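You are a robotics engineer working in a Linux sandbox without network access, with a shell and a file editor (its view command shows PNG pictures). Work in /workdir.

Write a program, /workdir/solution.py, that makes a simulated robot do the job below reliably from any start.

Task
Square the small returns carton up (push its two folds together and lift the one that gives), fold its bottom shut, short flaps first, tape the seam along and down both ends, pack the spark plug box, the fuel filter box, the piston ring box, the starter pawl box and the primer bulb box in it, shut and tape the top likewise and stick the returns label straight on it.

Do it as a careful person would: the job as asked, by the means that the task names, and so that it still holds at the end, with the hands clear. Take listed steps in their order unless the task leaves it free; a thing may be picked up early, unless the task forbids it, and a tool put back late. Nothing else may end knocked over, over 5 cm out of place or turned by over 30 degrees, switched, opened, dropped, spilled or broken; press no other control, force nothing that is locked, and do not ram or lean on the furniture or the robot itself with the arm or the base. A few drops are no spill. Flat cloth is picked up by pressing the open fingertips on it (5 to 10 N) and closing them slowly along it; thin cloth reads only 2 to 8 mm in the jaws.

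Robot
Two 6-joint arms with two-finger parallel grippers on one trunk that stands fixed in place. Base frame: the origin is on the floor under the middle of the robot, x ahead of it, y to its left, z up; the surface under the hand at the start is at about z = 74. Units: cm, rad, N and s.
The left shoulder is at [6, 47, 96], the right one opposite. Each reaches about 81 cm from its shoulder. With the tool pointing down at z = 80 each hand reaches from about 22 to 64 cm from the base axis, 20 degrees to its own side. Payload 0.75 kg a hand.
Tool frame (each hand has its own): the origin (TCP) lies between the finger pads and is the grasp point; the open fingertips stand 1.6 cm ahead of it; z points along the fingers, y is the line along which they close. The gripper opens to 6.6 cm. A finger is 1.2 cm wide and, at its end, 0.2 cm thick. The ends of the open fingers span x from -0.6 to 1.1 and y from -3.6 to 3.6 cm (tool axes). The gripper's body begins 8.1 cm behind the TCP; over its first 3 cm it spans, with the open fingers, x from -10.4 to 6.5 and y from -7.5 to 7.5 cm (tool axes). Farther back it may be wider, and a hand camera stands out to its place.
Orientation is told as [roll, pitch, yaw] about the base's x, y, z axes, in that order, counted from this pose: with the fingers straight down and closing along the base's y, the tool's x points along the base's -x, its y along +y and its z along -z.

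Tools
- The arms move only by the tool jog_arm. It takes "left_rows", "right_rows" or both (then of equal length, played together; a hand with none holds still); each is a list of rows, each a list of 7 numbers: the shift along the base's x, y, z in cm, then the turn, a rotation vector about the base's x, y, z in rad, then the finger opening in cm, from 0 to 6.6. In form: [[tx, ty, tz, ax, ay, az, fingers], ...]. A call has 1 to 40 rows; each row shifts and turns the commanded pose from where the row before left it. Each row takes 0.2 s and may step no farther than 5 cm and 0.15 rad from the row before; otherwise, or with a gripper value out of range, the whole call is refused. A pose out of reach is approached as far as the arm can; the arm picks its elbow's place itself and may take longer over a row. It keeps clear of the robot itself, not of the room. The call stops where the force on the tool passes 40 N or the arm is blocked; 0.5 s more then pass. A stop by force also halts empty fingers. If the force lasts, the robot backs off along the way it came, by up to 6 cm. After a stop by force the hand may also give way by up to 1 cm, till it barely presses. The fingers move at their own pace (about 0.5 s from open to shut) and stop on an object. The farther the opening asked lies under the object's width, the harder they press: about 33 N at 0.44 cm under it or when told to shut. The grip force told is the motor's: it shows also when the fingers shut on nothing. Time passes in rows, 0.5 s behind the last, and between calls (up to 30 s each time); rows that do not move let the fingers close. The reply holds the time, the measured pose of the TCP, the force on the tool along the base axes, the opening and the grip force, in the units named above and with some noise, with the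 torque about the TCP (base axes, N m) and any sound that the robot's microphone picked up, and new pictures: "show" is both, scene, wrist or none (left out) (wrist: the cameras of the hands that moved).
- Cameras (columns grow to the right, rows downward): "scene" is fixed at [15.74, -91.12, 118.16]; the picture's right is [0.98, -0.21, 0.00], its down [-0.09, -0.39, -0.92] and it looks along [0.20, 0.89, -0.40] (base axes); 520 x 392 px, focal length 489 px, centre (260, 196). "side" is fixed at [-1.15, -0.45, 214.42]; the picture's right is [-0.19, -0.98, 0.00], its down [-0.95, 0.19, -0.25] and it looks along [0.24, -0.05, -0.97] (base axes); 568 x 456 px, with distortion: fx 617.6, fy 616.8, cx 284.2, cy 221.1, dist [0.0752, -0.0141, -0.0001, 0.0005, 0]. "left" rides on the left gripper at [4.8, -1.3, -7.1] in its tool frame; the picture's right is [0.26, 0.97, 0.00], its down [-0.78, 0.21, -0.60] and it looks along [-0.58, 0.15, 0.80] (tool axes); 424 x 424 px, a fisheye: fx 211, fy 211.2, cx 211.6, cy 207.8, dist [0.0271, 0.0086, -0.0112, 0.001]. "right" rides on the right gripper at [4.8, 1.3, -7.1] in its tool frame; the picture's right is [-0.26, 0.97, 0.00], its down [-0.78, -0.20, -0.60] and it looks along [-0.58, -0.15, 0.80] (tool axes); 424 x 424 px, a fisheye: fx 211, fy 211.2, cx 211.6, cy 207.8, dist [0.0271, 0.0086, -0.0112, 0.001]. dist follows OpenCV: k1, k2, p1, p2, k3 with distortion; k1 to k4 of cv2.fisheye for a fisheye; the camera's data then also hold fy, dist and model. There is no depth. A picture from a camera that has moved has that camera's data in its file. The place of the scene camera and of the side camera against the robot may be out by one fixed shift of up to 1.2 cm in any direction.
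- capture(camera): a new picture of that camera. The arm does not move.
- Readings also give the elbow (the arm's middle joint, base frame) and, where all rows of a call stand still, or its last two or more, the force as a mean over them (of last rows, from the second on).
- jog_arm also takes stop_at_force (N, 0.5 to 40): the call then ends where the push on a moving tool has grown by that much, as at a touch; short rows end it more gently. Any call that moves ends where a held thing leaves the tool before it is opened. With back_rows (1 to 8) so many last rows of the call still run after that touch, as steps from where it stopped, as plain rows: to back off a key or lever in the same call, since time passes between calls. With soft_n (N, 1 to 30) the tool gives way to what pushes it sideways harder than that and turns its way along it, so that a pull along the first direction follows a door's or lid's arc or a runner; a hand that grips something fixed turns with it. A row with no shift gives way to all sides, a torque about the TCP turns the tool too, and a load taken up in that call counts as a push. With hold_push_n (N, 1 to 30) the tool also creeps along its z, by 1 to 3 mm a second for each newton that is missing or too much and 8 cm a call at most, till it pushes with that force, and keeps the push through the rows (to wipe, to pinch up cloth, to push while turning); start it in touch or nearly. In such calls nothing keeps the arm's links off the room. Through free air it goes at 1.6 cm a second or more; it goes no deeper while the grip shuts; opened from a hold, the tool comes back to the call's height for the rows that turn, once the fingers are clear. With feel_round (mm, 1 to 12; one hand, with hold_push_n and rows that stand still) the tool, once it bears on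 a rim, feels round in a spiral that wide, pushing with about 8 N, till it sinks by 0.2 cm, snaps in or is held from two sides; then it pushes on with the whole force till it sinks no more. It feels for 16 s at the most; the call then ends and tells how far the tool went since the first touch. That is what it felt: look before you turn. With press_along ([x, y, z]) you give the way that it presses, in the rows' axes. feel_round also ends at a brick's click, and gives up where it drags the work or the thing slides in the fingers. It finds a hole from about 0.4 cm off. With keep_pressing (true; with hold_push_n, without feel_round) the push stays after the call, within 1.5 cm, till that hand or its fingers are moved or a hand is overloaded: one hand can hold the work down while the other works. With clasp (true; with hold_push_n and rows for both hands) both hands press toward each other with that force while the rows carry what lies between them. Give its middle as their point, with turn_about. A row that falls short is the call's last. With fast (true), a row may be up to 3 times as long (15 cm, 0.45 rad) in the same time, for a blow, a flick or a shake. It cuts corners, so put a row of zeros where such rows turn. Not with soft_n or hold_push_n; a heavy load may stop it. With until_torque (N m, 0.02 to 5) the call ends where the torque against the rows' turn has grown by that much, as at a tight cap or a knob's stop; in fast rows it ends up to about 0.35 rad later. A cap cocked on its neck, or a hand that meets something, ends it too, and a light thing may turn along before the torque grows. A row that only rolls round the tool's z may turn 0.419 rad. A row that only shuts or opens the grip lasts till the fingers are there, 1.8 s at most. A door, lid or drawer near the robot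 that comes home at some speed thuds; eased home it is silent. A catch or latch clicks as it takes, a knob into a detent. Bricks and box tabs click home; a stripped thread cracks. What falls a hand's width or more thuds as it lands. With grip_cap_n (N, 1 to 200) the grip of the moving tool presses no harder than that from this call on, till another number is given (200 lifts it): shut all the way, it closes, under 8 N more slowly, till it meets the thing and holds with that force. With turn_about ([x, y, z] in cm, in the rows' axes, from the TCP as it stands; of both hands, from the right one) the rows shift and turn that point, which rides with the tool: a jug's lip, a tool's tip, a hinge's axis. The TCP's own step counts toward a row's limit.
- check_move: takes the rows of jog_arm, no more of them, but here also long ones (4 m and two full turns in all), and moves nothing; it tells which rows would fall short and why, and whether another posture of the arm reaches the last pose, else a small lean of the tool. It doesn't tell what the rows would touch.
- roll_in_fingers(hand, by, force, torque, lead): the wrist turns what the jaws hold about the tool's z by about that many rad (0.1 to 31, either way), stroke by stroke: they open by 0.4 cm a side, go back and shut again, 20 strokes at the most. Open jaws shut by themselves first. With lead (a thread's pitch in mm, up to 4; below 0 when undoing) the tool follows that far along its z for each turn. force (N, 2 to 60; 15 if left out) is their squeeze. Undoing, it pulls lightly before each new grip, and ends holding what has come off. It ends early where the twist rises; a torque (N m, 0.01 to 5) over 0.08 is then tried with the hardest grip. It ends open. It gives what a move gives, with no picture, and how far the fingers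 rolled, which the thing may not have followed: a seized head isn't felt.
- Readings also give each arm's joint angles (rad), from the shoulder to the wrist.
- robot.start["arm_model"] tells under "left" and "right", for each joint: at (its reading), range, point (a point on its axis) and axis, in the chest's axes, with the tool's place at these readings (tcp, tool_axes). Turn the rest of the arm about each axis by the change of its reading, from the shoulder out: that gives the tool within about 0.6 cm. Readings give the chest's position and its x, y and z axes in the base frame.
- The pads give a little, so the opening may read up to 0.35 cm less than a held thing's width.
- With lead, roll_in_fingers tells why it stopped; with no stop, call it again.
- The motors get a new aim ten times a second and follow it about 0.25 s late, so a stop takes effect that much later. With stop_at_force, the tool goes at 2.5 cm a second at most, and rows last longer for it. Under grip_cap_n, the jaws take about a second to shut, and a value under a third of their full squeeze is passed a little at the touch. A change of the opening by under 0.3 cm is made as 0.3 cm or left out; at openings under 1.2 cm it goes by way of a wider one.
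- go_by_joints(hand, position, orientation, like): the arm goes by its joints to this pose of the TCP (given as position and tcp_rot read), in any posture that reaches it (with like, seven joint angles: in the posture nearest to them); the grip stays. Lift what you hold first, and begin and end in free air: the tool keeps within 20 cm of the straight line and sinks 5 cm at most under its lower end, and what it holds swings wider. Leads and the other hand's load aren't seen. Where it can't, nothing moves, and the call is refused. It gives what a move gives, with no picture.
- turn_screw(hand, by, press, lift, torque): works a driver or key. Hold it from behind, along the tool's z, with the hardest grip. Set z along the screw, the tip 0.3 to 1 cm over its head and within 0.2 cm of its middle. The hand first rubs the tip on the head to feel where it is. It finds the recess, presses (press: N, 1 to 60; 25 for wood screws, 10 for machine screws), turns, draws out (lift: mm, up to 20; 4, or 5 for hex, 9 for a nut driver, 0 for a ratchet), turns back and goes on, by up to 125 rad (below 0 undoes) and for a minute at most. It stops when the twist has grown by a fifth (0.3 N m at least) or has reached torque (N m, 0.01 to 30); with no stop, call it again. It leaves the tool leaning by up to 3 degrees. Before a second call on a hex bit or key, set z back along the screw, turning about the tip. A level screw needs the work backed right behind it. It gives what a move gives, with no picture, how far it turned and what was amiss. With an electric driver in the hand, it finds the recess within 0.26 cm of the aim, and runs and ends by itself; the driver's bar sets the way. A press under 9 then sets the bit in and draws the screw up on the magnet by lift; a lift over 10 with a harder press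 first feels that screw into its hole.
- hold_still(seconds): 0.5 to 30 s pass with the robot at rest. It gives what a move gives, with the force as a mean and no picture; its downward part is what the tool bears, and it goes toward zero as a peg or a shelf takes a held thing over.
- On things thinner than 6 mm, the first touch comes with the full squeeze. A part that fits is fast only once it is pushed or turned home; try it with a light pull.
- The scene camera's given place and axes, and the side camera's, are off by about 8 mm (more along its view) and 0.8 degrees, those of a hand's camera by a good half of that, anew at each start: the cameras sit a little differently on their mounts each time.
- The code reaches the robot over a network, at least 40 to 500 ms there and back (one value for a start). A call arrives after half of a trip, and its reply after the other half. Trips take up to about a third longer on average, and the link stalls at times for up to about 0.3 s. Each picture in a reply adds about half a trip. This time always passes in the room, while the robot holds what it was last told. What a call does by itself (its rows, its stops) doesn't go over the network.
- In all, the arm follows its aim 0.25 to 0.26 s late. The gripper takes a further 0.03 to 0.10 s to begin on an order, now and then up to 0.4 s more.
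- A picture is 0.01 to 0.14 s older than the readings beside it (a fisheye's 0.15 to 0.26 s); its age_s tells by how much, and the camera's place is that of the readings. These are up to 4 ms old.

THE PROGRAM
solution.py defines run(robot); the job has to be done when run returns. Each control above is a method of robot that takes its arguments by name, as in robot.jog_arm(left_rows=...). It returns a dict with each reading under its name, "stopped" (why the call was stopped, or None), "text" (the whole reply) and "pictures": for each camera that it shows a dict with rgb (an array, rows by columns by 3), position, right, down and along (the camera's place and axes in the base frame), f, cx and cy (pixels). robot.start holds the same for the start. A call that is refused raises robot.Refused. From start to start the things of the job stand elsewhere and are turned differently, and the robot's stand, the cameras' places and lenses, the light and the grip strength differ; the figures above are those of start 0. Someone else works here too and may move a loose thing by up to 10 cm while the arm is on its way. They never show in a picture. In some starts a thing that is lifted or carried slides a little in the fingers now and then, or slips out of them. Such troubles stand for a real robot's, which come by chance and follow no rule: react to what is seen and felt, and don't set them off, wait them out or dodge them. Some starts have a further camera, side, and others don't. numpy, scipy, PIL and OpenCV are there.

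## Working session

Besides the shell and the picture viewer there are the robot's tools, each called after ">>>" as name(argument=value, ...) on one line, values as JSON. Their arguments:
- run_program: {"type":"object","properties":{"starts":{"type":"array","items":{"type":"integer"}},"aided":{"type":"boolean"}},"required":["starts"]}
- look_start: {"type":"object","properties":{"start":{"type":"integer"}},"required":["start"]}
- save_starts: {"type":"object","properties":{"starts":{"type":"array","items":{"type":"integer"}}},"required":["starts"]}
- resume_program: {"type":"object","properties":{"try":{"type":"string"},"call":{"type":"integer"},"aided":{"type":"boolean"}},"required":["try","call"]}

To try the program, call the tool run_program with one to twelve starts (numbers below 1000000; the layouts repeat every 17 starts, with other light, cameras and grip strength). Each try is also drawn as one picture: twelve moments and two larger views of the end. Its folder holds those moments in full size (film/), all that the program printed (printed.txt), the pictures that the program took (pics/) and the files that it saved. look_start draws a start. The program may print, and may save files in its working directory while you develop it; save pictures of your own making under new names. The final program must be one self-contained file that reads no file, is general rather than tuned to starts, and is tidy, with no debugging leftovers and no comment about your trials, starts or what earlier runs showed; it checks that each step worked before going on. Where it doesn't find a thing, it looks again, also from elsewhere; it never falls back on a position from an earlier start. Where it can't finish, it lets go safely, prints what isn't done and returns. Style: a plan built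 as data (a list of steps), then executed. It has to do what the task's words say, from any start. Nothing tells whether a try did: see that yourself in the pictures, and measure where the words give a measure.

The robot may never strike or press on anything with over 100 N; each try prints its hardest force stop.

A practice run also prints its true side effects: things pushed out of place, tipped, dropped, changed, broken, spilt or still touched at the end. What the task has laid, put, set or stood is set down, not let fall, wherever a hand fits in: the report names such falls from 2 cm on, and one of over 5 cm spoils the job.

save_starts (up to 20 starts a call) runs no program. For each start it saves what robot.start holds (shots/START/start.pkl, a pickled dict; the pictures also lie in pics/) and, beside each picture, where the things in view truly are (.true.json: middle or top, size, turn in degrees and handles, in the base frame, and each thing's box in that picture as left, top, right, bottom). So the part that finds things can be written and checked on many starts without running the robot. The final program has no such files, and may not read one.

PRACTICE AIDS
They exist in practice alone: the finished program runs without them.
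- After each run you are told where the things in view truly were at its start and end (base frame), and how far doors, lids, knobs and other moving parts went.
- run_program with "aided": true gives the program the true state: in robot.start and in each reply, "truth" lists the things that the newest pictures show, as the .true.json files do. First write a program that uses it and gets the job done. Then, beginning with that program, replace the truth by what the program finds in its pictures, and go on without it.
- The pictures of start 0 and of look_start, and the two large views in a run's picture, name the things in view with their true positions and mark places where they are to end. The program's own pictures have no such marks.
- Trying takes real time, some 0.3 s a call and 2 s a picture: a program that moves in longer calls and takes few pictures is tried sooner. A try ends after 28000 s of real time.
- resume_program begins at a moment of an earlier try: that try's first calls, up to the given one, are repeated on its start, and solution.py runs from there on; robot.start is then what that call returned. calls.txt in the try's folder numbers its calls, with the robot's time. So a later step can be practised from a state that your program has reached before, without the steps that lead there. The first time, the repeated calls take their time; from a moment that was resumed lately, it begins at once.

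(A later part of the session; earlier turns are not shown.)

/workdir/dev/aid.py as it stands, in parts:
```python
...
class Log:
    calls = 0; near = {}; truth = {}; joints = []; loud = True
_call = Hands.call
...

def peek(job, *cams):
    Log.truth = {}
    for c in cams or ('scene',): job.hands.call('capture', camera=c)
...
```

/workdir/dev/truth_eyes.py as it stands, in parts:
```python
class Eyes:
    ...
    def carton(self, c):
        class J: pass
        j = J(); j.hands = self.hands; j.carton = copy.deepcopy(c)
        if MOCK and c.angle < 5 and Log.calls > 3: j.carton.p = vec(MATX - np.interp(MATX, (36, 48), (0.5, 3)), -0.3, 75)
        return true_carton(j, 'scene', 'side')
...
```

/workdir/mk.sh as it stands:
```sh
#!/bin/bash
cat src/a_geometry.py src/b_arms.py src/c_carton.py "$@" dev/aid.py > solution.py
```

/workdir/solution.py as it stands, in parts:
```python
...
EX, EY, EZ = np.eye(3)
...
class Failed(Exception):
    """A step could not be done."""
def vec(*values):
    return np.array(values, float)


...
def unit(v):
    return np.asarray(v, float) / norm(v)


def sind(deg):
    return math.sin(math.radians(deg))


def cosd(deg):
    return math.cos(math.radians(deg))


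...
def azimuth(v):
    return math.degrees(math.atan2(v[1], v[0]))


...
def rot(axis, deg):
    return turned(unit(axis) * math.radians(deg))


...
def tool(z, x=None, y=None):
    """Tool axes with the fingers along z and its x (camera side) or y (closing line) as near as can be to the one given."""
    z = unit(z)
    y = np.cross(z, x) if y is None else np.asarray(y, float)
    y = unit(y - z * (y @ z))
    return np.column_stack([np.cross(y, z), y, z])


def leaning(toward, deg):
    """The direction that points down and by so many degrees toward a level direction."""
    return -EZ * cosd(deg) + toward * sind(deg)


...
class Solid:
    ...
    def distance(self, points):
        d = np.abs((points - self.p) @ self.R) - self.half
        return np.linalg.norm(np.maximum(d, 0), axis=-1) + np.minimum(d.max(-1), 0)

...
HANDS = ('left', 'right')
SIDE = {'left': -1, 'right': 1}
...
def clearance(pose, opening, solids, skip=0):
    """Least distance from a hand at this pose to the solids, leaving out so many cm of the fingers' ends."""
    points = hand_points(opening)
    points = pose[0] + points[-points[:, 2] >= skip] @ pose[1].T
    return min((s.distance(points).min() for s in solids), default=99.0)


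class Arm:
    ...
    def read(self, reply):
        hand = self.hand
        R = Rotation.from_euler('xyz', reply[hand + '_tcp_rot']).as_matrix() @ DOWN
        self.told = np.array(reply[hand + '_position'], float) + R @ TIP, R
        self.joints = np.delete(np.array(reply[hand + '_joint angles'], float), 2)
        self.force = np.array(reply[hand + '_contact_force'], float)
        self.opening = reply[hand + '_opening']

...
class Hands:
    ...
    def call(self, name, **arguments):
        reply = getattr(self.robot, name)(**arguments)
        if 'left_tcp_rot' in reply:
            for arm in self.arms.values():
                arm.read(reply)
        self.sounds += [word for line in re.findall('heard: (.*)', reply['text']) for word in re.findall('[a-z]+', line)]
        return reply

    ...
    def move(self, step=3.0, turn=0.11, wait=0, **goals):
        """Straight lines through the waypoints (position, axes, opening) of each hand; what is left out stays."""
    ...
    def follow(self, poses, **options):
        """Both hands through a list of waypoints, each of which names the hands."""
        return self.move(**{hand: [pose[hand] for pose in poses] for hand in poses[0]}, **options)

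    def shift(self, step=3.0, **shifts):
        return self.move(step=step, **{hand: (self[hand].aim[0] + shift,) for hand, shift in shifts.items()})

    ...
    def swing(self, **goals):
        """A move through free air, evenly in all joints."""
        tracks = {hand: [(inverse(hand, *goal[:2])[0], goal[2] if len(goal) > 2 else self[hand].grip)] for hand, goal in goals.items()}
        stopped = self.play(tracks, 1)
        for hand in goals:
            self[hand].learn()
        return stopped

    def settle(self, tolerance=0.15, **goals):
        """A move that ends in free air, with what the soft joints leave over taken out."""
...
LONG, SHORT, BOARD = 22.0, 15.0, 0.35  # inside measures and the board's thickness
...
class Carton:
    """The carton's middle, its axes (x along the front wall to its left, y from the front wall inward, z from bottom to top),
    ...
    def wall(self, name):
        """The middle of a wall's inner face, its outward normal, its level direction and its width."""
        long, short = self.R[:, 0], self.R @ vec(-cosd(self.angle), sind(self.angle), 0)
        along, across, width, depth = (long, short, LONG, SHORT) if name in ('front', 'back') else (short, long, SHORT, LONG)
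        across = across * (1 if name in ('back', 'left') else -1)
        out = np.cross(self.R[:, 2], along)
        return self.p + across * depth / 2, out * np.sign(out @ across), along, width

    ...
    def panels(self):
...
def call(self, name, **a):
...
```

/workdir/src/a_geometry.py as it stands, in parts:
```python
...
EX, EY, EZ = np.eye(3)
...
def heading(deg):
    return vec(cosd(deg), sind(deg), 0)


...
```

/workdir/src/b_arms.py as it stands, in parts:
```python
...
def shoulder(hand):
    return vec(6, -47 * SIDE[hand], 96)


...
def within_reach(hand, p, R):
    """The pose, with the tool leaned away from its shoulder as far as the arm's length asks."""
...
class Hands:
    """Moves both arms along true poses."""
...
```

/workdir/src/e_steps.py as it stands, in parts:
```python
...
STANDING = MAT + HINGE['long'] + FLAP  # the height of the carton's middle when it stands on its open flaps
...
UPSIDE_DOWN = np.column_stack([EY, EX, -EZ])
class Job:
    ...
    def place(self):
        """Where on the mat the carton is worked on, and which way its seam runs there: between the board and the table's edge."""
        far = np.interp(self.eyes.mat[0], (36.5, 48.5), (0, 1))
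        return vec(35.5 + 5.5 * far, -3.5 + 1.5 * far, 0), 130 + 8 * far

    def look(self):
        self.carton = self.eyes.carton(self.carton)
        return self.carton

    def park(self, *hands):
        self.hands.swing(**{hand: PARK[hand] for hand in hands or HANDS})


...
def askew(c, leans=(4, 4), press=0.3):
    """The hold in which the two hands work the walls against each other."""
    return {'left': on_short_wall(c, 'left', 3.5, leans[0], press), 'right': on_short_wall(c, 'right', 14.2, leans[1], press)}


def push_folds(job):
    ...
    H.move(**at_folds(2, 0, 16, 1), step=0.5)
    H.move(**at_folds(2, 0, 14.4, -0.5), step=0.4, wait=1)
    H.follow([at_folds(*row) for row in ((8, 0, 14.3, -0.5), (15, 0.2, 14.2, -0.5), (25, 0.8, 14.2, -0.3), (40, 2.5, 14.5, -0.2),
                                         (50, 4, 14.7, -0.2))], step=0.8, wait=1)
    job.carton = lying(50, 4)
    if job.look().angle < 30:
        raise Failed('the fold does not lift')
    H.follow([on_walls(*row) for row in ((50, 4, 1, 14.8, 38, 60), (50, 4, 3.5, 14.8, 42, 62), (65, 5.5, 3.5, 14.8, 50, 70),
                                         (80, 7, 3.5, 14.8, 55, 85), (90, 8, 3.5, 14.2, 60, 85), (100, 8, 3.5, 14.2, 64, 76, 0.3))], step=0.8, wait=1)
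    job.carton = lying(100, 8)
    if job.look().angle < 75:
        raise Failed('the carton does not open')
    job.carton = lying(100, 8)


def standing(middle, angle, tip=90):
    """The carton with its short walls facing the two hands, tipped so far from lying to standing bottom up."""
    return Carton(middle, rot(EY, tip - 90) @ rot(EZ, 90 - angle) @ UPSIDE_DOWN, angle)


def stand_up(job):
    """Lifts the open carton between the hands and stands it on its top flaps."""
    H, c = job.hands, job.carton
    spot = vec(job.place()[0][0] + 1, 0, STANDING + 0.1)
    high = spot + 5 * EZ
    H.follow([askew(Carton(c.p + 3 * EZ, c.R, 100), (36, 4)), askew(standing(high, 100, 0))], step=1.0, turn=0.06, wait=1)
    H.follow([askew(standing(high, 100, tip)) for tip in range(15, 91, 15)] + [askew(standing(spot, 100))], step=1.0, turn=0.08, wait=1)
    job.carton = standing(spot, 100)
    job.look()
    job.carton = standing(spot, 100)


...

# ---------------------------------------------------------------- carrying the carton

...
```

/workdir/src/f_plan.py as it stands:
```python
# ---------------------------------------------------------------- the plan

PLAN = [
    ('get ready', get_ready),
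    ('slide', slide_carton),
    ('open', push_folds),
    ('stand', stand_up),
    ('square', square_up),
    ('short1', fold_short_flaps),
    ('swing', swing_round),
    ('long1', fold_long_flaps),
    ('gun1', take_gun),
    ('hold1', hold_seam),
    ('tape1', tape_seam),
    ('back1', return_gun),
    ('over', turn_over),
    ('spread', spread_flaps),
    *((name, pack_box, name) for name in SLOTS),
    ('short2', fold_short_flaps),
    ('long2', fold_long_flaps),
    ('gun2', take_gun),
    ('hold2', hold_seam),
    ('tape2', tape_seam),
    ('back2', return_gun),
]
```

```bash
cd /workdir && sed -n 1,62p runs/032_start0/printed.txt | cut -c1-250
```

```text
resumed after slide 00013.00_39_12_84_40_-12_85.pkl 00013.00_39_12_84_40_-12_85
#12 l[40.7 19.7 79.1] e[-0.1 -0.  -0.1] r0 F[ 4 -2 -2] o6.60 r[ 40.7 -20.1  80.1] e[0.  0.2 0.3] r1 F[1 1 1] o6.60  
#13 l[40.8 20.  75.2] e[ 0.   0.2 -0.2] r0 F[0 0 2] o6.60 r[ 40.7 -20.3  75.9] e[ 0.  0. -0.] r0 F[-2 -2  4] o6.60  
#14 l[40.6 19.6 75.4] e[-0.2 -0.1 -0. ] r0 F[-1  1  0] o6.60  
#15 l[40.8 19.7 75.5] e[-0.  -0.1  0. ] r1 F[ 3 -2 -2] o6.60  
#16 l[40.9 19.6 74.5] e[ 0.1 -0.1  0.3] r1 F[-1  2  2] o6.60 r[ 40.5 -20.3  74.8] e[-0.1  0.   0. ] r0 F[-2 -2  3] o6.60  
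#17 l[41.1 18.7 74.5] e[0.3 0.4 0.3] r1 F[-3  8  9] o6.60 r[ 40.6 -18.7  74.7] e[-0.1 -0.  -0.1] r0 F[-3 -4  2] o6.60  
#18 l[41.  14.8 74.6] e[0.2 0.3 0.3] r0 F[-3  7  4] o6.59 r[ 40.8 -18.   85.1] e[ 0.1 -0.1  0.1] r1 F[ 1 -2  2] o6.60  
   CARTON#20 [40.7 -1.4 80.2] x az 90.0 el 0.8 z [100   0   0] angle 47.0  fit 0.10 
#21 l[40.9 11.1 77.7] e[ 0.1 -0.   0.3] r1 F[1 1 1] o6.60 r[40.7 -9.6 88.2] e[-0.  -0.1  0.2] r1 F[-1 -2 -3] o6.60  
   CARTON#23 [40.6  1.2 83.9] x az 90.2 el 9.7 z [100   0   0] angle 104.8  fit 0.12 
== open: call 24 t30
#25 l[39.  11.  89.3] e[-0.   0.   0.1] r1 F[ 4 -1 -4] o6.60 r[ 39.1 -11.1  96.3] e[ 0.1 -0.2  0.2] r1 F[ 4  0 -2] o6.60  
#26 l[36.4 10.9 87.4] e[-0.  -0.   0.5] r1 F[-3  2  3] o6.59 r[ 43.6 -11.2  87.2] e[ 0.3 -0.3  0.3] r1 F[-3 -2  4] o6.59  
   CARTON#28 [41.1  0.1 86.8] x az 75.1 el -0.0 z [   0    0 -100] angle 101.0  fit 0.05 
== stand: call 29 t41
#30 l[43.7  7.2 87.3] e[0.4 0.5 0.4] r1 F[-1  7  2] o6.60 r[36.6 -7.1 87. ] e[ 0.3 -0.4  0.2] r1 F[ 1 -4 -2] o6.58  
   CARTON#32 [41.4 -0.1 86.9] x az 29.3 el 0.1 z [   0    0 -100] angle 135.0  fit 0.05 
   CARTON#35 [41.3 -0.  86.9] x az 27.9 el -0.1 z [   0    0 -100] angle 135.0  fit 0.06 
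#36 l[34.5 13.8 87.1] e[-0.  -0.1  0.3] r1 F[ 3 -2 -4] o6.60 r[ 45.3 -14.   87.1] e[ 0.2 -0.1  0.2] r1 F[ 4  2 -4] o6.60  
   CARTON#38 [46.2  1.4 86.8] x az 54.4 el -0.0 z [   0    0 -100] angle 91.4  fit 0.06 
#39 l[ 34.3  17.8 103. ] e[-0.2 -0.1  0.1] r1 F[-1 -1 -4] o6.60 r[ 45.1 -18.  103. ] e[-0.1 -0.1  0.1] r1 F[ 0  0 -2] o6.60  
== square: call 40 t64
#41 l[ 55.3  12.1 102.6] e[-0.3  0.1  0.4] r0 F[-8  4 -2] o0.00 r[ 39.3 -11.2 101.9] e[-0.1 -0.3 -0.3] r1 F[ 0 -1 -2] o0.00  
#42 l[55.4 12.  95.5] e[-0.2 -0.   0.3] r0 F[-1  1  1] o0.00 r[ 39.4 -11.   95.2] e[ 0.  -0.2  0. ] r0 F[1 1 2] o0.00  
#43 l[55.6 12.1 95. ] e[ 0.   0.1 -0.2] r0 F[-8  4 -2] o0.00 r[ 39.3 -10.9  95.2] e[-0. -0.  0.] r0 F[-2 -4 -1] o0.00  
#44 l[55.5 12.  95.1] e[-0.1 -0.  -0.1] r0 F[10 -5  1] o0.00  
#45 l[55.6 12.  95.7] e[-0.  -0.   0.5] r1 F[-4  2 -2] o0.00  
#46 l[52.6  7.4 88.9] e[-0.3 -0.7  0.6] r1 F[-6  2  3] o0.00 r[42.1 -6.7 89.2] e[0.1 0.3 0.9] r1 F[-3 -2  3] o0.00  
#48 l[52.4  7.2 93.8] e[0.1 0.  0.2] r0 F[ 4 -3 -1] o0.00 r[42.7 -6.1 93.7] e[-0. -0.  0.] r1 F[4 5 0] o0.00  
#49 l[ 52.2   7.2 101.7] e[-0.   0.1  0.1] r0 F[ 1  0 -2] o0.00 r[ 42.7  -6.3 101.6] e[ 0.  -0.2 -0. ] r1 F[ 0 -1 -3] o0.00  
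#50 l[ 27.   30.  103.1] e[0.  0.  0.1] r0 F[ 3 -3  2] o0.00 r[ 27.  -30.  102.9] e[ 0.  -0.  -0.1] r1 F[2 3 1] o0.00  
   CARTON#52 [46.2  1.4 86.8] x az 53.1 el -0.1 z [   0    0 -100] angle 87.4 rb98 lb97 fit 0.06 
== short1: call 53 t115
#54 l[57.  15.3 99.7] e[0.2 0.3 0.8] r1 F[-7  2  3] o3.46 r[ 35.9 -12.4  99.1] e[ 0.2 -0.3  0.2] r1 F[1 0 1] o3.50  
#55 l[54.7 12.7 85.8] e[-0.1 -0.   0.9] r1 F[3 0 0] o3.50 r[37.5 -9.9 85.4] e[-0.1 -0.1  0.5] r1 F[ 2  2 -4] o3.50 stopped in row 6 (left hand): the arm was blocked (hand on something outside); the commanded pose is now the measured one the left wris
#56 l[53. 10. 86.] e[ 0.1 -0.3  1.2] r1 F[ 8 -3 -4] o3.50 r[39.7 -7.  86.8] e[0.  0.4 1.9] r2 F[-3 -1  2] o3.50  the left wrist leant on something, up to 7 N | stops so far: 1
#57 l[30.3  5.2 86.3] e[-0.1  0.   1.5] r1 F[-1  2  3] o3.50 r[ 45.8 -10.3  86.8] e[0.1 0.5 2. ] r3 F[-4 -1  2] o3.50  stops so far: 1
#58 l[29.   6.8 86. ] e[ 0.  -0.   1.3] r1 F[ 1 -2 -5] o3.50 r[ 47.2 -11.8  86.8] e[0.1 0.6 2. ] r3 F[-4  0  3] o3.50  stops so far: 1
#59 l[ 24.6  15.2 100. ] e[-0.1 -0.1  1.3] r1 F[ 4 -2 -2] o3.50 r[ 51.8 -20.3 100.8] e[0.3 0.6 2. ] r3 F[-1  0 -2] o3.50  stops so far: 1
#60 l[ 27.3  30.  104.2] e[0.3 0.  1.2] r2 F[ 1  0 -2] o3.50 r[ 27.1 -29.7 104.8] e[0.1 0.3 1.8] r2 F[2 1 2] o3.50  stops so far: 1
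   CARTON#62 [31.1  1.6 85.6] x az 33.3 el -89.4 z [ 53 -85   0] angle 90.6 fb2 ft-1 rb87 lb88 fit 0.09 
== swing: call 63 t138
#64 l[35.4 16.4 92.4] e[-0.7 -0.3  0.7] r1 F[-5  2  0] o0.00 r[14.1  3.9 93.1] e[-1.3  0.   1.6] r4 F[ 0 -4  1] o0.00  stops so far: 1
#65 l[33.9 15.6 85.7] e[-0.2  0.2  0.1] r0 F[0 0 1] o0.00 r[17.1  5.4 86.6] e[-0.3  0.2  1. ] r2 F[ 0 -2  1] o0.00  stops so far: 1
#66 l[34.  15.4 85.7] e[-0.  -0.   0.2] r0 F[-6  2  1] o0.00 r[17.6  4.9 85.4] e[ 0.1 -0.3 -0.2] r1 F[ 0 -4  0] o0.00  stops so far: 1
#67 l[34.  15.5 85.5] e[-0.   0.  -0.1] r0 F[ 0 -1  1] o0.00 r[17.2  5.4 85.8] e[-0.3  0.2  0.3] r1 F[ 0 -3  0] o0.00  stops so far: 1
#68 r[17.5  5.1 85.5] e[ 0.  -0.  -0.1] r0 F[ 0  4 -2] o0.00  stops so far: 1
#69 l[31.4  7.7 85.4] e[ 0.8  0.6 -0.1] r1 F[0 7 1] o0.00 r[25.8  4.6 85.3] e[-0.5  0.  -0.3] r1 F[-4  3 -2] o0.00  stops so far: 1
#71 l[31.  13.3 85.5] e[ 0.   0.1 -0.1] r0 F[ 1 -1  1] o0.00 r[20.8  6.7 85.6] e[-0.  -0.2  0. ] r0 F[ 0  6 -2] o0.00  stops so far: 1
#72 l[31.2 13.  91.2] e[ 0.2 -0.2 -0.3] r0 F[ 0  0 -3] o0.00 r[20.7  7.1 91.3] e[-0.1  0.1 -0.3] r1 F[ 1  0 -3] o0.00  stops so far: 1
#73 l[ 27.5  29.6 103. ] e[ 0.5 -0.4 -0. ] r2 F[ 3 -2  2] o0.00 r[ 27.4 -29.9 103.5] e[0.4 0.1 0.5] r3 F[3 2 1] o0.00  stops so far: 1
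   CARTON#75 [37.  -5.6 85.5] x az -159.7 el -87.3 z [ 35 -94   0] angle 87.4 fb2 ft-1 rb87 bb1 bt1 lb88 lt1 fit 0.13 
#76 l[ 28.4 -19.6  92.6] e[-0.6 -0.2  0.8] r2 F[-1  6  0] o0.00 r[ 51.6 -10.2  92.2] e[-0.5  0.6  0.9] r3 F[-6 -6  3] o0.00  stops so far: 1
#77 l[ 31.2 -18.5  85.7] e[-0.1  0.   0. ] r0 F[-1  8  2] o0.00 r[ 50.2 -11.8  87. ] e[ 0.4 -0.   1.6] r2 F[0 0 2] o0.00  stops so far: 1
#78 r[ 49.9 -11.9  85.7] e[ 0.2 -0.1  0.3] r1 F[5 1 9] o0.00  stops so far: 1
#79 r[ 49.8 -11.7  85.8] e[ 0.  -0.   0.4] r0 F[-2 -4  7] o0.00  stops so far: 1
#80 r[ 49.9 -11.7  85.8] e[ 0.2 -0.   0.4] r0 F[ 4 -2  7] o0.00  stops so far: 1
#81 l[ 36.4 -10.5  84.4] e[ 0.1  0.3 -0.9] r1 F[ 0  0 -3] o0.00 r[40.5 -8.9 85.7] e[-0.4  0.1 -0. ] r1 F[6 4 1] o0.00  stops so far: 1
#83 l[ 34.9 -16.9  85.3] e[ 0.1  0.1 -0.2] r0 F[-1  1  1] o0.00 r[ 45.7 -12.8  85.1] e[-0.3  0.  -0.6] r1 F[ 7  4 -1] o0.00  stops so far: 1
#84 l[ 34.9 -17.3  91. ] e[ 0.1 -0.3 -0.5] r0 F[ 1  0 -2] o0.00 r[ 45.8 -12.8  90.9] e[-0.3  0.  -0.7] r1 F[ 0  0 -3] o0.00  stops so far: 1
#85 l[ 27.5  30.1 103. ] e[ 0.5  0.1 -0. ] r2 F[ 2 -2  1] o0.00 r[ 26.7 -30.1 101.8] e[-0.3 -0.1 -1.2] r3 F[3 2 2] o0.00  stops so far: 1
```

View /workdir/runs/032_start0/film.png

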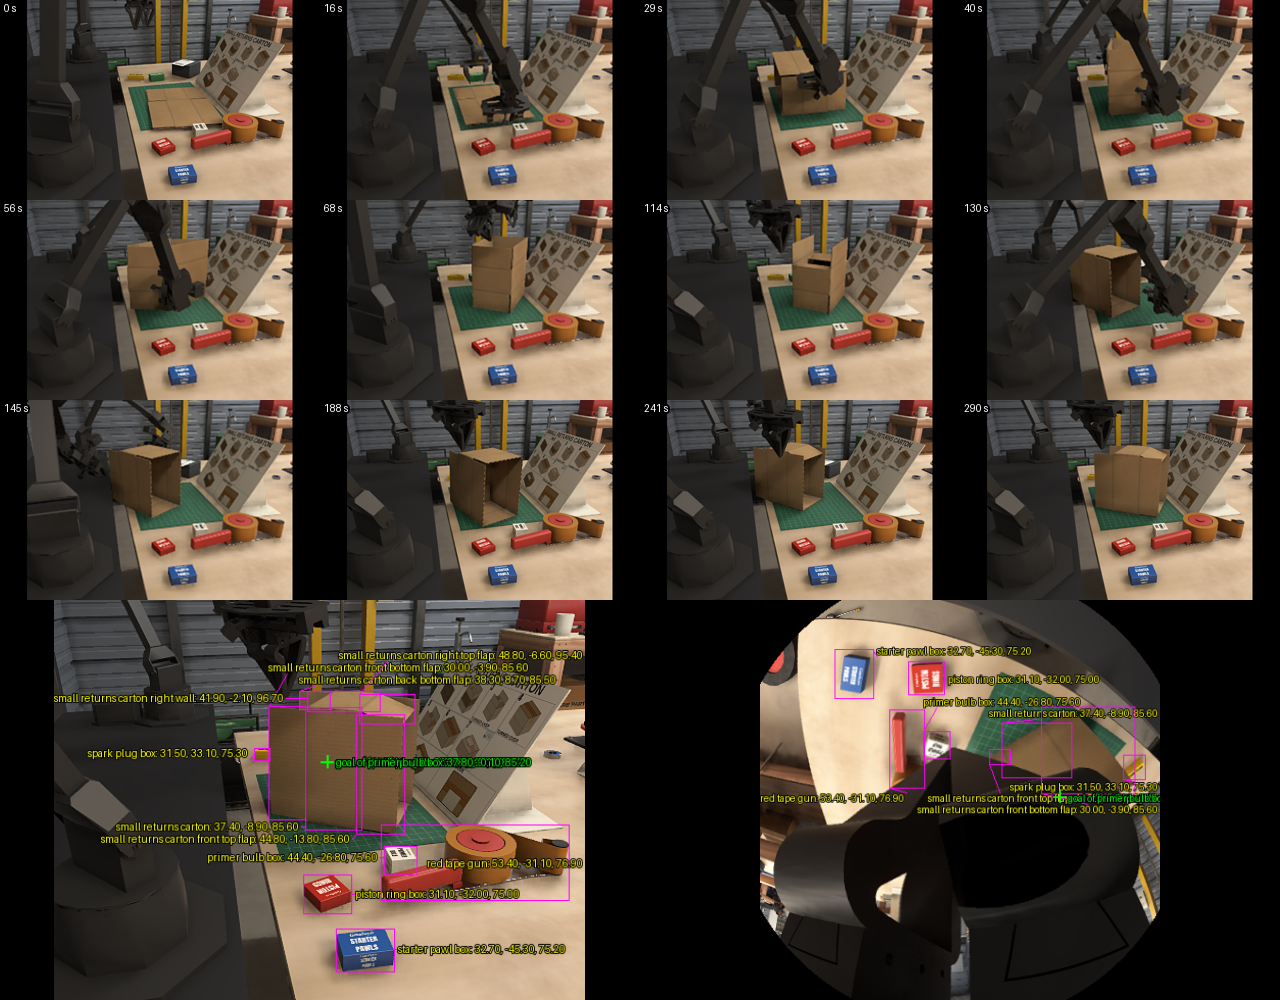

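```bash
cd /workdir && python - <<'EOF'
s=open('src/e_steps.py').read()
s=s.replace("'right', 14.2, leans[1]","'right', 12.5, leans[1]").replace("(90, 8, 3.5, 14.2, 60, 85), (100, 8, 3.5, 14.2, 64, 76, 0.3)","(90, 8, 3.5, 12.5, 60, 85), (100, 8, 3.5, 12.5, 64, 76, 0.3)")
a=s.index("    job.carton = standing(spot, 100)\n    job.look()")
b=s.index("# ---------------------------------------------------------------- carrying the carton")
new='''    H.move(**askew(standing(spot, 100), press=-5), step=0.8)
    H.shift(**{hand: -3 * SIDE[hand] * EY + 16 * EZ for hand in HANDS})
    job.park()
    job.carton = standing(spot, 70)
    job.look()


def astride_folds(c, off):
    """The open fingers astride the two upright folds, with one fingertip on each of a fold's walls."""
    poses, width = {}, 5.2
    for hand in HANDS:
        middle, out, short, _ = c.wall(hand)
        long, short = SIDE[hand] * c.seam, -SIDE[hand] * short
        fold = middle - short * SHORT / 2 - (long + short) * BOARD / sind(c.angle)
        way = rot(EZ, np.interp(c.angle, (60, 135), (5, -9))) @ unit(long + short)
        R = tool(leaning(way, 72), x=EZ)
        a, b = np.linalg.lstsq(np.column_stack([long, -short]), R[:, 1] * (width + 0.1), rcond=None)[0]
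        poses[hand] = fold + (abs(a) * long + abs(b) * short) / 2 - (off + 0.2) * way + 2.0 * EZ, R, width
    return poses


def square_up(job):
    """Pushes the two folds together well past square and holds them, so that the carton springs back to square."""
    H, spot = job.hands, vec(job.place()[0][0] + 1, 0, STANDING)

    def skewed(angle, share=1.0):
        seam = 116 - azimuth(vec(LONG + SHORT * cosd(angle), SHORT * sind(angle), 0))
        seam = azimuth(c.seam) + (seam - azimuth(c.seam)) * share
        return Carton(c.p + (spot - c.p) * share, rot(EZ, seam - 90) @ UPSIDE_DOWN, angle)

    for press in (0.4, 0.8, 1.2):
        c = job.carton
        H.swing(**{hand: (p + 14 * EZ, R, grip) for hand, (p, R, grip) in astride_folds(c, 7).items()})
        H.settle(**astride_folds(c, 7), tolerance=0.4)
        H.move(**astride_folds(c, 0), step=1.2)
        H.follow([astride_folds(skewed(c.angle + (135 - c.angle) * t, min(1, 1.6 * t)), -press) for t in np.linspace(0.1, 1, 10)], step=0.8, wait=1)
        job.look()
        H.call('hold_still', seconds=30)
        H.follow([astride_folds(skewed(angle), 0) for angle in (125, 115, 105, 95, 88)] + [astride_folds(skewed(88), 6)], step=0.8)
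        H.shift(**{hand: 14 * EZ for hand in HANDS})
        job.park()
        job.carton = skewed(95)
        if job.look().angle > 84:
            return
    raise Failed('the carton does not stay square')


'''
s=s[:a]+new+s[b:]
open('src/e_steps.py','w').write(s)
m=open('mock.py').read()
m=m.replace("        for k,v in out.items()","        if job.carton is not None and 0: out['carton']=min(x.distance(allp).min() for x in job.carton.panels().values())\n        for k,v in out.items()")
open('mock.py','w').write(m)
EOF
./mk.sh dev/truth_eyes.py src/e_steps.py src/f_plan.py; for m in 36.5 48.5; do MATX=$m python mock.py - 2>&1| grep -vE '^#' | cut -c1-200 | head -8; done
python - <<'EOF'
import sys; sys.path.insert(0,'/workdir')
from solution import *
for ang in (55,65,90,135):
    c=Carton(vec(38,0,STANDING),rot(EZ,-10)@UPSIDE_DOWN,ang)
    P=astride_folds(c,0)
    print(ang,[(h,P[h][0],round(azimuth(P[h][1][:,2])),round(clearance(P[h],5.2,c.panels().values()),2),round(clearance(P[h],5.2,c.panels().values(),2),2)) for h in HANDS])
EOF
```

```text
== get ready {}
== slide {}
== open {}
== stand {}
WARN right [ 45.3 -14.5  98.8] margin -0.15 [0.4 1.1 0.4 1.2 2.2 1.4] [0.4 1.1 0.4 1.2 2.2 1.4]
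WARN right [ 46.8 -14.   96.3] margin -0.28 [0.4 1.1 0.4 1.2 2.2 1.4] [0.4 1.2 0.4 1.2 2.2 1.3]
FAILED square the right hand cannot get there
== get ready {}
== slide {}
== open {}
== stand {}
WARN right [ 46.5 -15.8  98.5] margin -0.21 [0.3 1.1 0.4 1.2 2.2 1.4] [0.3 1.1 0.4 1.2 2.2 1.4]
FAILED square the right hand cannot get there
55 [('left', array([35.7, 12.2, 88.8]), -68, np.float64(-0.04), np.float64(0.76)), ('right', array([ 40.3, -12.2,  88.8]), 113, np.float64(-0.04), np.float64(0.76))]
65 [('left', array([34.9, 12. , 88.8]), -63, np.float64(-0.04), np.float64(0.96)), ('right', array([ 41.1, -12. ,  88.8]), 117, np.float64(-0.04), np.float64(0.96))]
90 [('left', array([33.7, 10.6, 88.8]), -56, np.float64(-0.03), np.float64(1.44)), ('right', array([ 42.3, -10.6,  88.8]), 124, np.float64(-0.03), np.float64(1.44))]
135 [('left', array([34.7,  7.1, 88.8]), -42, np.float64(-0.01), np.float64(1.77)), ('right', array([41.3, -7.1, 88.8]), 138, np.float64(-0.01), np.float64(1.77))]
```

```bash
cd /workdir && python - <<'EOF'
s=open('src/e_steps.py').read()
s=s.replace("""        way = rot(EZ, np.interp(c.angle, (60, 135), (5, -9))) @ unit(long + short)
""","""        way = SIDE[hand] * heading(np.clip(azimuth(c.seam) + c.angle / 2 + np.interp(c.angle, (60, 135), (0, -9)), 105, 133))
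""")
s=s.replace("""        H.swing(**{hand: (p + 14 * EZ, R, grip) for hand, (p, R, grip) in astride_folds(c, 7).items()})
        H.settle(**astride_folds(c, 7), tolerance=0.4)
""","""        H.swing(**{hand: (*within_reach(hand, p + 3 * EZ - 4 * SIDE[hand] * EY, R), grip) for hand, (p, R, grip) in astride_folds(c, 5).items()})
        H.settle(**astride_folds(c, 5), tolerance=0.4)
""")
s=s.replace("""        poses[hand] = fold + (abs(a) * long + abs(b) * short) / 2 - (off + 0.2) * way + 2.0 * EZ, R, width
""","""        poses[hand] = *within_reach(hand, fold + (abs(a) * long + abs(b) * short) / 2 - (off + 0.2) * way + 2.0 * EZ, R), width
""")
s=s.replace("""[astride_folds(skewed(88), 6)], step=0.8)
        H.shift(**{hand: 14 * EZ for hand in HANDS})
""","""[astride_folds(skewed(88), 5)], step=0.8)
        H.shift(**{hand: 5 * EZ - 5 * SIDE[hand] * EY - 2 * EX for hand in HANDS})
""")
open('src/e_steps.py','w').write(s)
m=open('mock.py').read()
m=m.replace("job.carton is not None and 0: out['carton']","job.carton is not None and S.Log.free: out['carton']")
open('mock.py','w').write(m)
a=open('dev/aid.py').read()
a=a.replace("calls = 0; near = {};","calls = 0; free = False; near = {};")
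a=a.replace("def peek(","""_swing = Hands.swing
def swing(self, **k):
    Log.free = True; r = _swing(self, **k); Log.free = False; return r
Hands.swing = swing

def peek(""",1)
open('dev/aid.py','w').write(a)
EOF
./mk.sh dev/truth_eyes.py src/e_steps.py src/f_plan.py; for m in 36.5 48.5; do MATX=$m python mock.py - 2>&1| grep -vE '^#' | grep -v 'WARN.* 0\.[0-9]* \[' |cut -c1-200 ; done
```

```text
== get ready {}
== slide {}
== open {}
== stand {}
WARN left [32.8  8.9 88.8] margin -0.04 [ 1.   0.3  2.5 -3.   0.9 -0.1] [ 1.   0.3  2.5 -3.1  0.9 -0. ]
WARN left [33.3  8.5 88.8] margin -0.07 [ 1.   0.3  2.5 -3.1  0.9 -0. ] [ 1.   0.3  2.4 -3.1  0.9 -0. ]
WARN left [33.7  8.  88.8] margin -0.01 [ 1.   0.3  2.4 -3.1  0.9 -0. ] [ 1.   0.3  2.4 -3.1  0.8 -0. ]
WARN left [33.3  8.5 88.8] margin -0.03 [ 1.   0.3  2.4 -3.   0.8 -0. ] [ 1.   0.3  2.4 -3.1  0.9 -0. ]
WARN left [33.   8.9 88.8] margin -0.07 [ 1.   0.3  2.4 -3.1  0.9 -0. ] [ 1.   0.3  2.4 -3.1  0.9 -0. ]
WARN left [32.8  9.2 88.8] margin -0.09 [ 1.   0.3  2.4 -3.1  0.9 -0. ] [1.  0.3 2.5 3.1 0.9 0. ]
FAILED square the left hand cannot get there
== get ready {}
== slide {}
== open {}
== stand {}
WARN left [37.2  8.9 88.8] margin -0.04 [ 0.9  0.3  2.4 -3.   0.8 -0.1] [ 0.9  0.3  2.4 -3.1  0.8 -0. ]
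WARN left [37.7  8.9 88.8] margin -0.04 [ 0.9  0.3  2.4 -3.1  0.8 -0. ] [0.9 0.3 2.3 3.1 0.8 0. ]
FAILED square the left hand cannot get there
```

```bash
cd /workdir && python - <<'EOF'
s=open('src/e_steps.py').read()
s=s.replace("(0, -9)), 105, 133))","(0, -9)), 100, 126 + 7 * SIDE[hand]))").replace("seam = 116 - azimuth","seam = 106 - azimuth")
open('src/e_steps.py','w').write(s)
EOF
./mk.sh dev/truth_eyes.py src/e_steps.py src/f_plan.py; for m in 36.5 48.5; do MATX=$m python mock.py - 2>&1| grep -vE '^#' | grep -v 'WARN.* 0\.[0-9]* \[' |cut -c1-200 ; done
```

```text
== get ready {}
== slide {}
== open {}
== stand {}
WARN left [25.5 13.9 88.9] margin -0.03 [0.9 0.1 2.8 3.  1.  0. ] [1.  0.2 2.7 3.1 1.  0. ]
WARN left [26.  13.1 88.9] margin -0.03 [1.  0.2 2.7 3.1 1.  0. ] [1.  0.2 2.7 3.1 1.  0. ]
WARN left [26.4 12.2 88.9] margin -0.03 [1.  0.2 2.7 3.1 1.  0. ] [1.  0.2 2.7 3.1 1.  0. ]
WARN left [26.9 11.3 88.9] margin -0.04 [1.  0.2 2.7 3.1 1.  0. ] [1.  0.2 2.6 3.1 1.  0. ]
WARN left [27.4 10.5 88.9] margin -0.04 [1.  0.2 2.6 3.1 1.  0. ] [1.  0.2 2.6 3.1 0.9 0. ]
WARN left [27.9  9.6 88.9] margin -0.04 [1.  0.2 2.6 3.1 0.9 0. ] [1.  0.2 2.6 3.1 0.9 0. ]
WARN left [28.4  9.5 88.9] margin -0.02 [1.  0.2 2.6 3.1 0.9 0. ] [1.  0.2 2.6 3.1 0.9 0. ]
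== square {}
== short1 {}
== swing {}
== long1 {}
== gun1 {}
== hold1 {}
== tape1 {}
== back1 {}
== over {}
== spread {}
== piston ring box {}
== starter pawl box {}
== primer bulb box {}
== fuel filter box {}
== spark plug box {}
== short2 {}
== long2 {}
== gun2 {}
== hold2 {}
== tape2 {}
== back2 {}
== get ready {}
== slide {}
== open {}
== stand {}
== square {}
== short1 {}
== swing {}
== long1 {}
== gun1 {}
== hold1 {}
== tape1 {}
== back1 {}
== over {}
== spread {}
== piston ring box {}
== starter pawl box {}
== primer bulb box {}
== fuel filter box {}
== spark plug box {}
== short2 {}
== long2 {}
== gun2 {}
== hold2 {}
== tape2 {}
== back2 {}
```

```bash
cd /workdir && python - <<'EOF'
s=open('src/e_steps.py').read()
s=s.replace("""        way = SIDE[hand] * heading(np.clip(azimuth(c.seam) + c.angle / 2 + np.interp(c.angle, (60, 135), (0, -9)), 100, 126 + 7 * SIDE[hand]))
""","""        most = azimuth(shoulder(hand) - fold) - 7 if hand == 'left' else 133
        way = SIDE[hand] * heading(np.clip(azimuth(c.seam) + c.angle / 2 + np.interp(c.angle, (60, 135), (0, -9)), 100, most))
""")
open('src/e_steps.py','w').write(s)
EOF
./mk.sh dev/truth_eyes.py src/e_steps.py src/f_plan.py; for m in 36.5; do MATX=$m python mock.py - 2>&1| grep -vE '^#' | grep -v 'WARN.* 0\.[0-9]* \[' |cut -c1-200 | head -7; done
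```

```text
== get ready {}
== slide {}
== open {}
== stand {}
== square {}
== short1 {}
== swing {}
```

>>> resume_program(try="030_start0", call=24, aided=true)

```text
start 0: the program ran to its end; ended at 494 s after 221 calls; force stops 8, the hardest at 55 N; side effects: rt carton right bottom is still touched; rt carton back bottom is still touched; rt carton front bottom is still touched; picture: runs/033_start0/film.png
truly, at the start (base frame, cm): spark plug box middle [31.5, 33.1, 75.3], turned 164.0 degrees; small returns carton inside top [40.7, 3.6, 82.0], turned -96.0 degrees; fuel filter box middle [41.8, 29.2, 75.7], turned -172.0 degrees; piston ring box middle [31.1, -32.0, 75.0], turned -162.0 degrees; starter pawl box middle [32.7, -45.3, 75.2], turned -3.0 degrees; primer bulb box middle [44.4, -26.8, 75.6], turned -94.0 degrees; returns label middle [57.4, 33.2, 81.5], turned -53.0 degrees; small returns carton left bottom flap middle [37.0, 7.5, 75.0], turned to 0.0 degrees (shut 90.0, open 0.0); small returns carton back bottom flap middle [34.8, -10.9, 75.3], turned to 0.0 degrees (shut 90.0, open 0.0); small returns carton left wall middle [45.4, 6.7, 75.0], turned to 2.0 degrees (shut 90.0, open 0.0); small returns carton right bottom flap middle [34.8, -14.4, 74.6], turned to -0.0 degrees (shut 90.0, open 0.0); small returns carton front bottom flap middle [36.2, 4.0, 74.4], turned to 0.0 degrees (shut 90.0, open 0.0); small returns carton back wall middle [43.6, -11.8, 75.3], turned to 178.0 degrees (shut 90.0, open 0.0); small returns carton right wall middle [43.3, -15.3, 74.6], turned to 2.0 degrees (shut 90.0, open 0.0); small returns carton left top flap middle [53.9, 5.8, 75.0], turned to 0.0 degrees (shut 90.0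, open 0.0); label feeder middle [59.5, 34.8, 77.7], turned -53.0 degrees
truly, at the end (base frame, cm): small returns carton middle [20.0, 27.4, 86.2], turned -97.0 degrees; spark plug box middle [32.5, 38.7, 75.3], turned 173.0 degrees; small returns carton inside top [27.4, 26.5, 91.0], turned -97.0 degrees; fuel filter box middle [41.8, 29.2, 75.7], turned -172.0 degrees; piston ring box middle [31.3, -29.6, 75.0], turned 172.0 degrees; starter pawl box middle [32.1, 1.8, 75.4], turned 49.0 degrees; primer bulb box middle [37.3, -25.6, 75.6], turned -72.0 degrees; returns label middle [57.4, 33.2, 81.5], turned -53.0 degrees; small returns carton right bottom flap middle [26.6, 18.1, 88.8], turned to 127.5 degrees (shut 90.0, open 0.0); small returns carton right wall middle [26.3, 15.1, 86.5], turned to 87.4 degrees (shut 90.0, open 0.0); small returns carton left bottom flap middle [28.1, 33.5, 91.0], turned to 92.5 degrees (shut 90.0, open 0.0); small returns carton back bottom flap middle [31.9, 25.3, 94.3], turned to 48.9 degrees (shut 90.0, open 0.0); small returns carton front bottom flap middle [22.6, 27.1, 93.8], turned to 50.6 degrees (shut 90.0, open 0.0); small returns carton back wall middle [35.1, 25.0, 86.9], turned to 92.6 degrees (shut 90.0, open 0.0); small returns carton left wall middle [28.9, 37.3, 86.5], turned to 87.4 degrees (shut 90.0, open 0.0); small returns carton right top flap middle [26.6, 15.0, 78.0], turned to 0.1 degrees (shut 90.0, open 0.0)
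truly, parts that move: small returns carton left bottom flap turns from 90 (shut) to 0 (open) degrees: 0 at the start, 0 to 153.1 on the way, 92.5 at the end; small returns carton back bottom flap turns from 90 (shut) to 0 (open) degrees: 0 at the start, -1.2 to 90.3 on the way, 48.9 at the end; small returns carton left wall turns from 90 (shut) to 0 (open) degrees: 2 at the start, 2 to 130.9 on the way, 87.4 at the end; small returns carton right bottom flap turns from 90 (shut) to 0 (open) degrees: -0 at the start, -0 to 148.6 on the way, 127.5 at the end; small returns carton front bottom flap turns from 90 (shut) to 0 (open) degrees: 0 at the start, -1 to 90.5 on the way, 50.6 at the end; small returns carton back wall turns from 90 (shut) to 0 (open) degrees: 178 at the start, 49.1 to 178 on the way, 92.6 at the end; small returns carton right wall turns from 90 (shut) to 0 (open) degrees: 2 at the start, 2 to 130.9 on the way, 87.4 at the end; small returns carton left top flap turns from 90 (shut) to 0 (open) degrees: 0 at the start, 0 to 0.3 on the way, 0.3 at the end
he hardest at 55 N
#228 r[29.8 -8.6 94.7] e[ 0.1 -0.  -0.1] r19 F[3 3 0] o5.12  stops so far: 7, the hardest at 55 N
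#229 r[ 27.  -29.9 103. ] e[0.  0.1 0. ] r19 F[3 3 1] o5.12  stops so far: 7, the hardest at 55 N
   CARTON#231 [28.8 16.6 86.7] x az 111.1 el -1.6 z [   4   -2 -100] angle 87.4 fb51 ft-3 rb89 rt0 bb52 bt6 lb92 fit 0.07 
== starter pawl box: call 232 t476
#235 r[ 37.5 -25.1  85.3] e[-0.1 -0.   0. ] r17 F[-1  0  1] o6.02  stops so far: 7, the hardest at 55 N
#236 r[ 37.8 -25.1  79.1] e[0.2 0.  0.3] r17 F[0 1 2] o6.02  stops so far: 7, the hardest at 55 N
#237 r[ 37.6 -25.1  78.9] e[-0.   0.   0.1] r14 F[1 1 2] o6.02  stops so far: 7, the hardest at 55 N
#238 r[ 37.5 -25.1  75.4] e[-0.1 -0.   0.1] r14 F[-2  0  1] o6.02  stops so far: 7, the hardest at 55 N
#239 r[ 37.5 -25.1  75.4] e[-0.1  0.   0.1] r14 F[-2  0  3] o4.10  stops so far: 7, the hardest at 55 N
#240 r[ 37.6 -25.   86.3] e[ 0.   0.1 -9. ] r15 F[ 0 -1 -2] o0.00 stopped in row 4 (right hand): the held thing left the tool; the commanded pose is now the measured one stops so far: 7, the hardest at 55 N | stopped in row 4 (right hand): the held thing left the tool; the commanded pose is now the measured one
#241 r[25.3 15.4 96. ] e[0.1 0.2 0.3] r15 F[ -2 -10  -2] o0.00  stops so far: 7, the hardest at 55 N
#242 r[28.4 17.3 90.3] e[-0.2  0.8  2.9] r13 F[-1  1  8] o0.00  stops so far: 7, the hardest at 55 N
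#243 r[28.5 17.2 90.3] e[-0.1  0.7  2.8] r12 F[-2  2 23] o0.00  stops so far: 7, the hardest at 55 N
#244 r[28.5 17.1 90.3] e[-0.1  0.6  2.8] r10 F[-1 13 37] o0.00  stops so far: 7, the hardest at 55 N
#245 r[28.5 17.1 90.4] e[-0.1  0.6  2.9] r10 F[-1 -5  0] o0.00 stopped in row 2 (right hand): the force on the tool passed its limit at 47 N (the readings are from after the stop); the commanded pose is now the measured one stops so far: 8, the hardest at 55 N | stopped in row 2 (right hand): the force on the tool passed its limit at 47 N (the readings are from after the stop); the commanded pose is now the measured one
WARN right [29.9 17.5 86.1] margin -0.02 [ 1.3  1.   0.5 -0.4  1.1  0.9] [ 1.3  1.1  0.4 -0.4  1.2  0.9]
WARN right [30.3 17.6 85. ] margin -0.07 [ 1.3  1.1  0.4 -0.4  1.2  0.9] [ 1.3  1.1  0.4 -0.4  1.2  0.9]
WARN right [30.7 17.7 84. ] margin -0.12 [ 1.3  1.1  0.4 -0.4  1.2  0.9] [ 1.3  1.2  0.4 -0.4  1.2  0.9]
WARN right [31.  17.8 82.9] margin -0.17 [ 1.3  1.2  0.4 -0.4  1.2  0.9] [ 1.3  1.2  0.4 -0.4  1.2  0.9]
FAILED primer bulb box the right hand cannot get there
```

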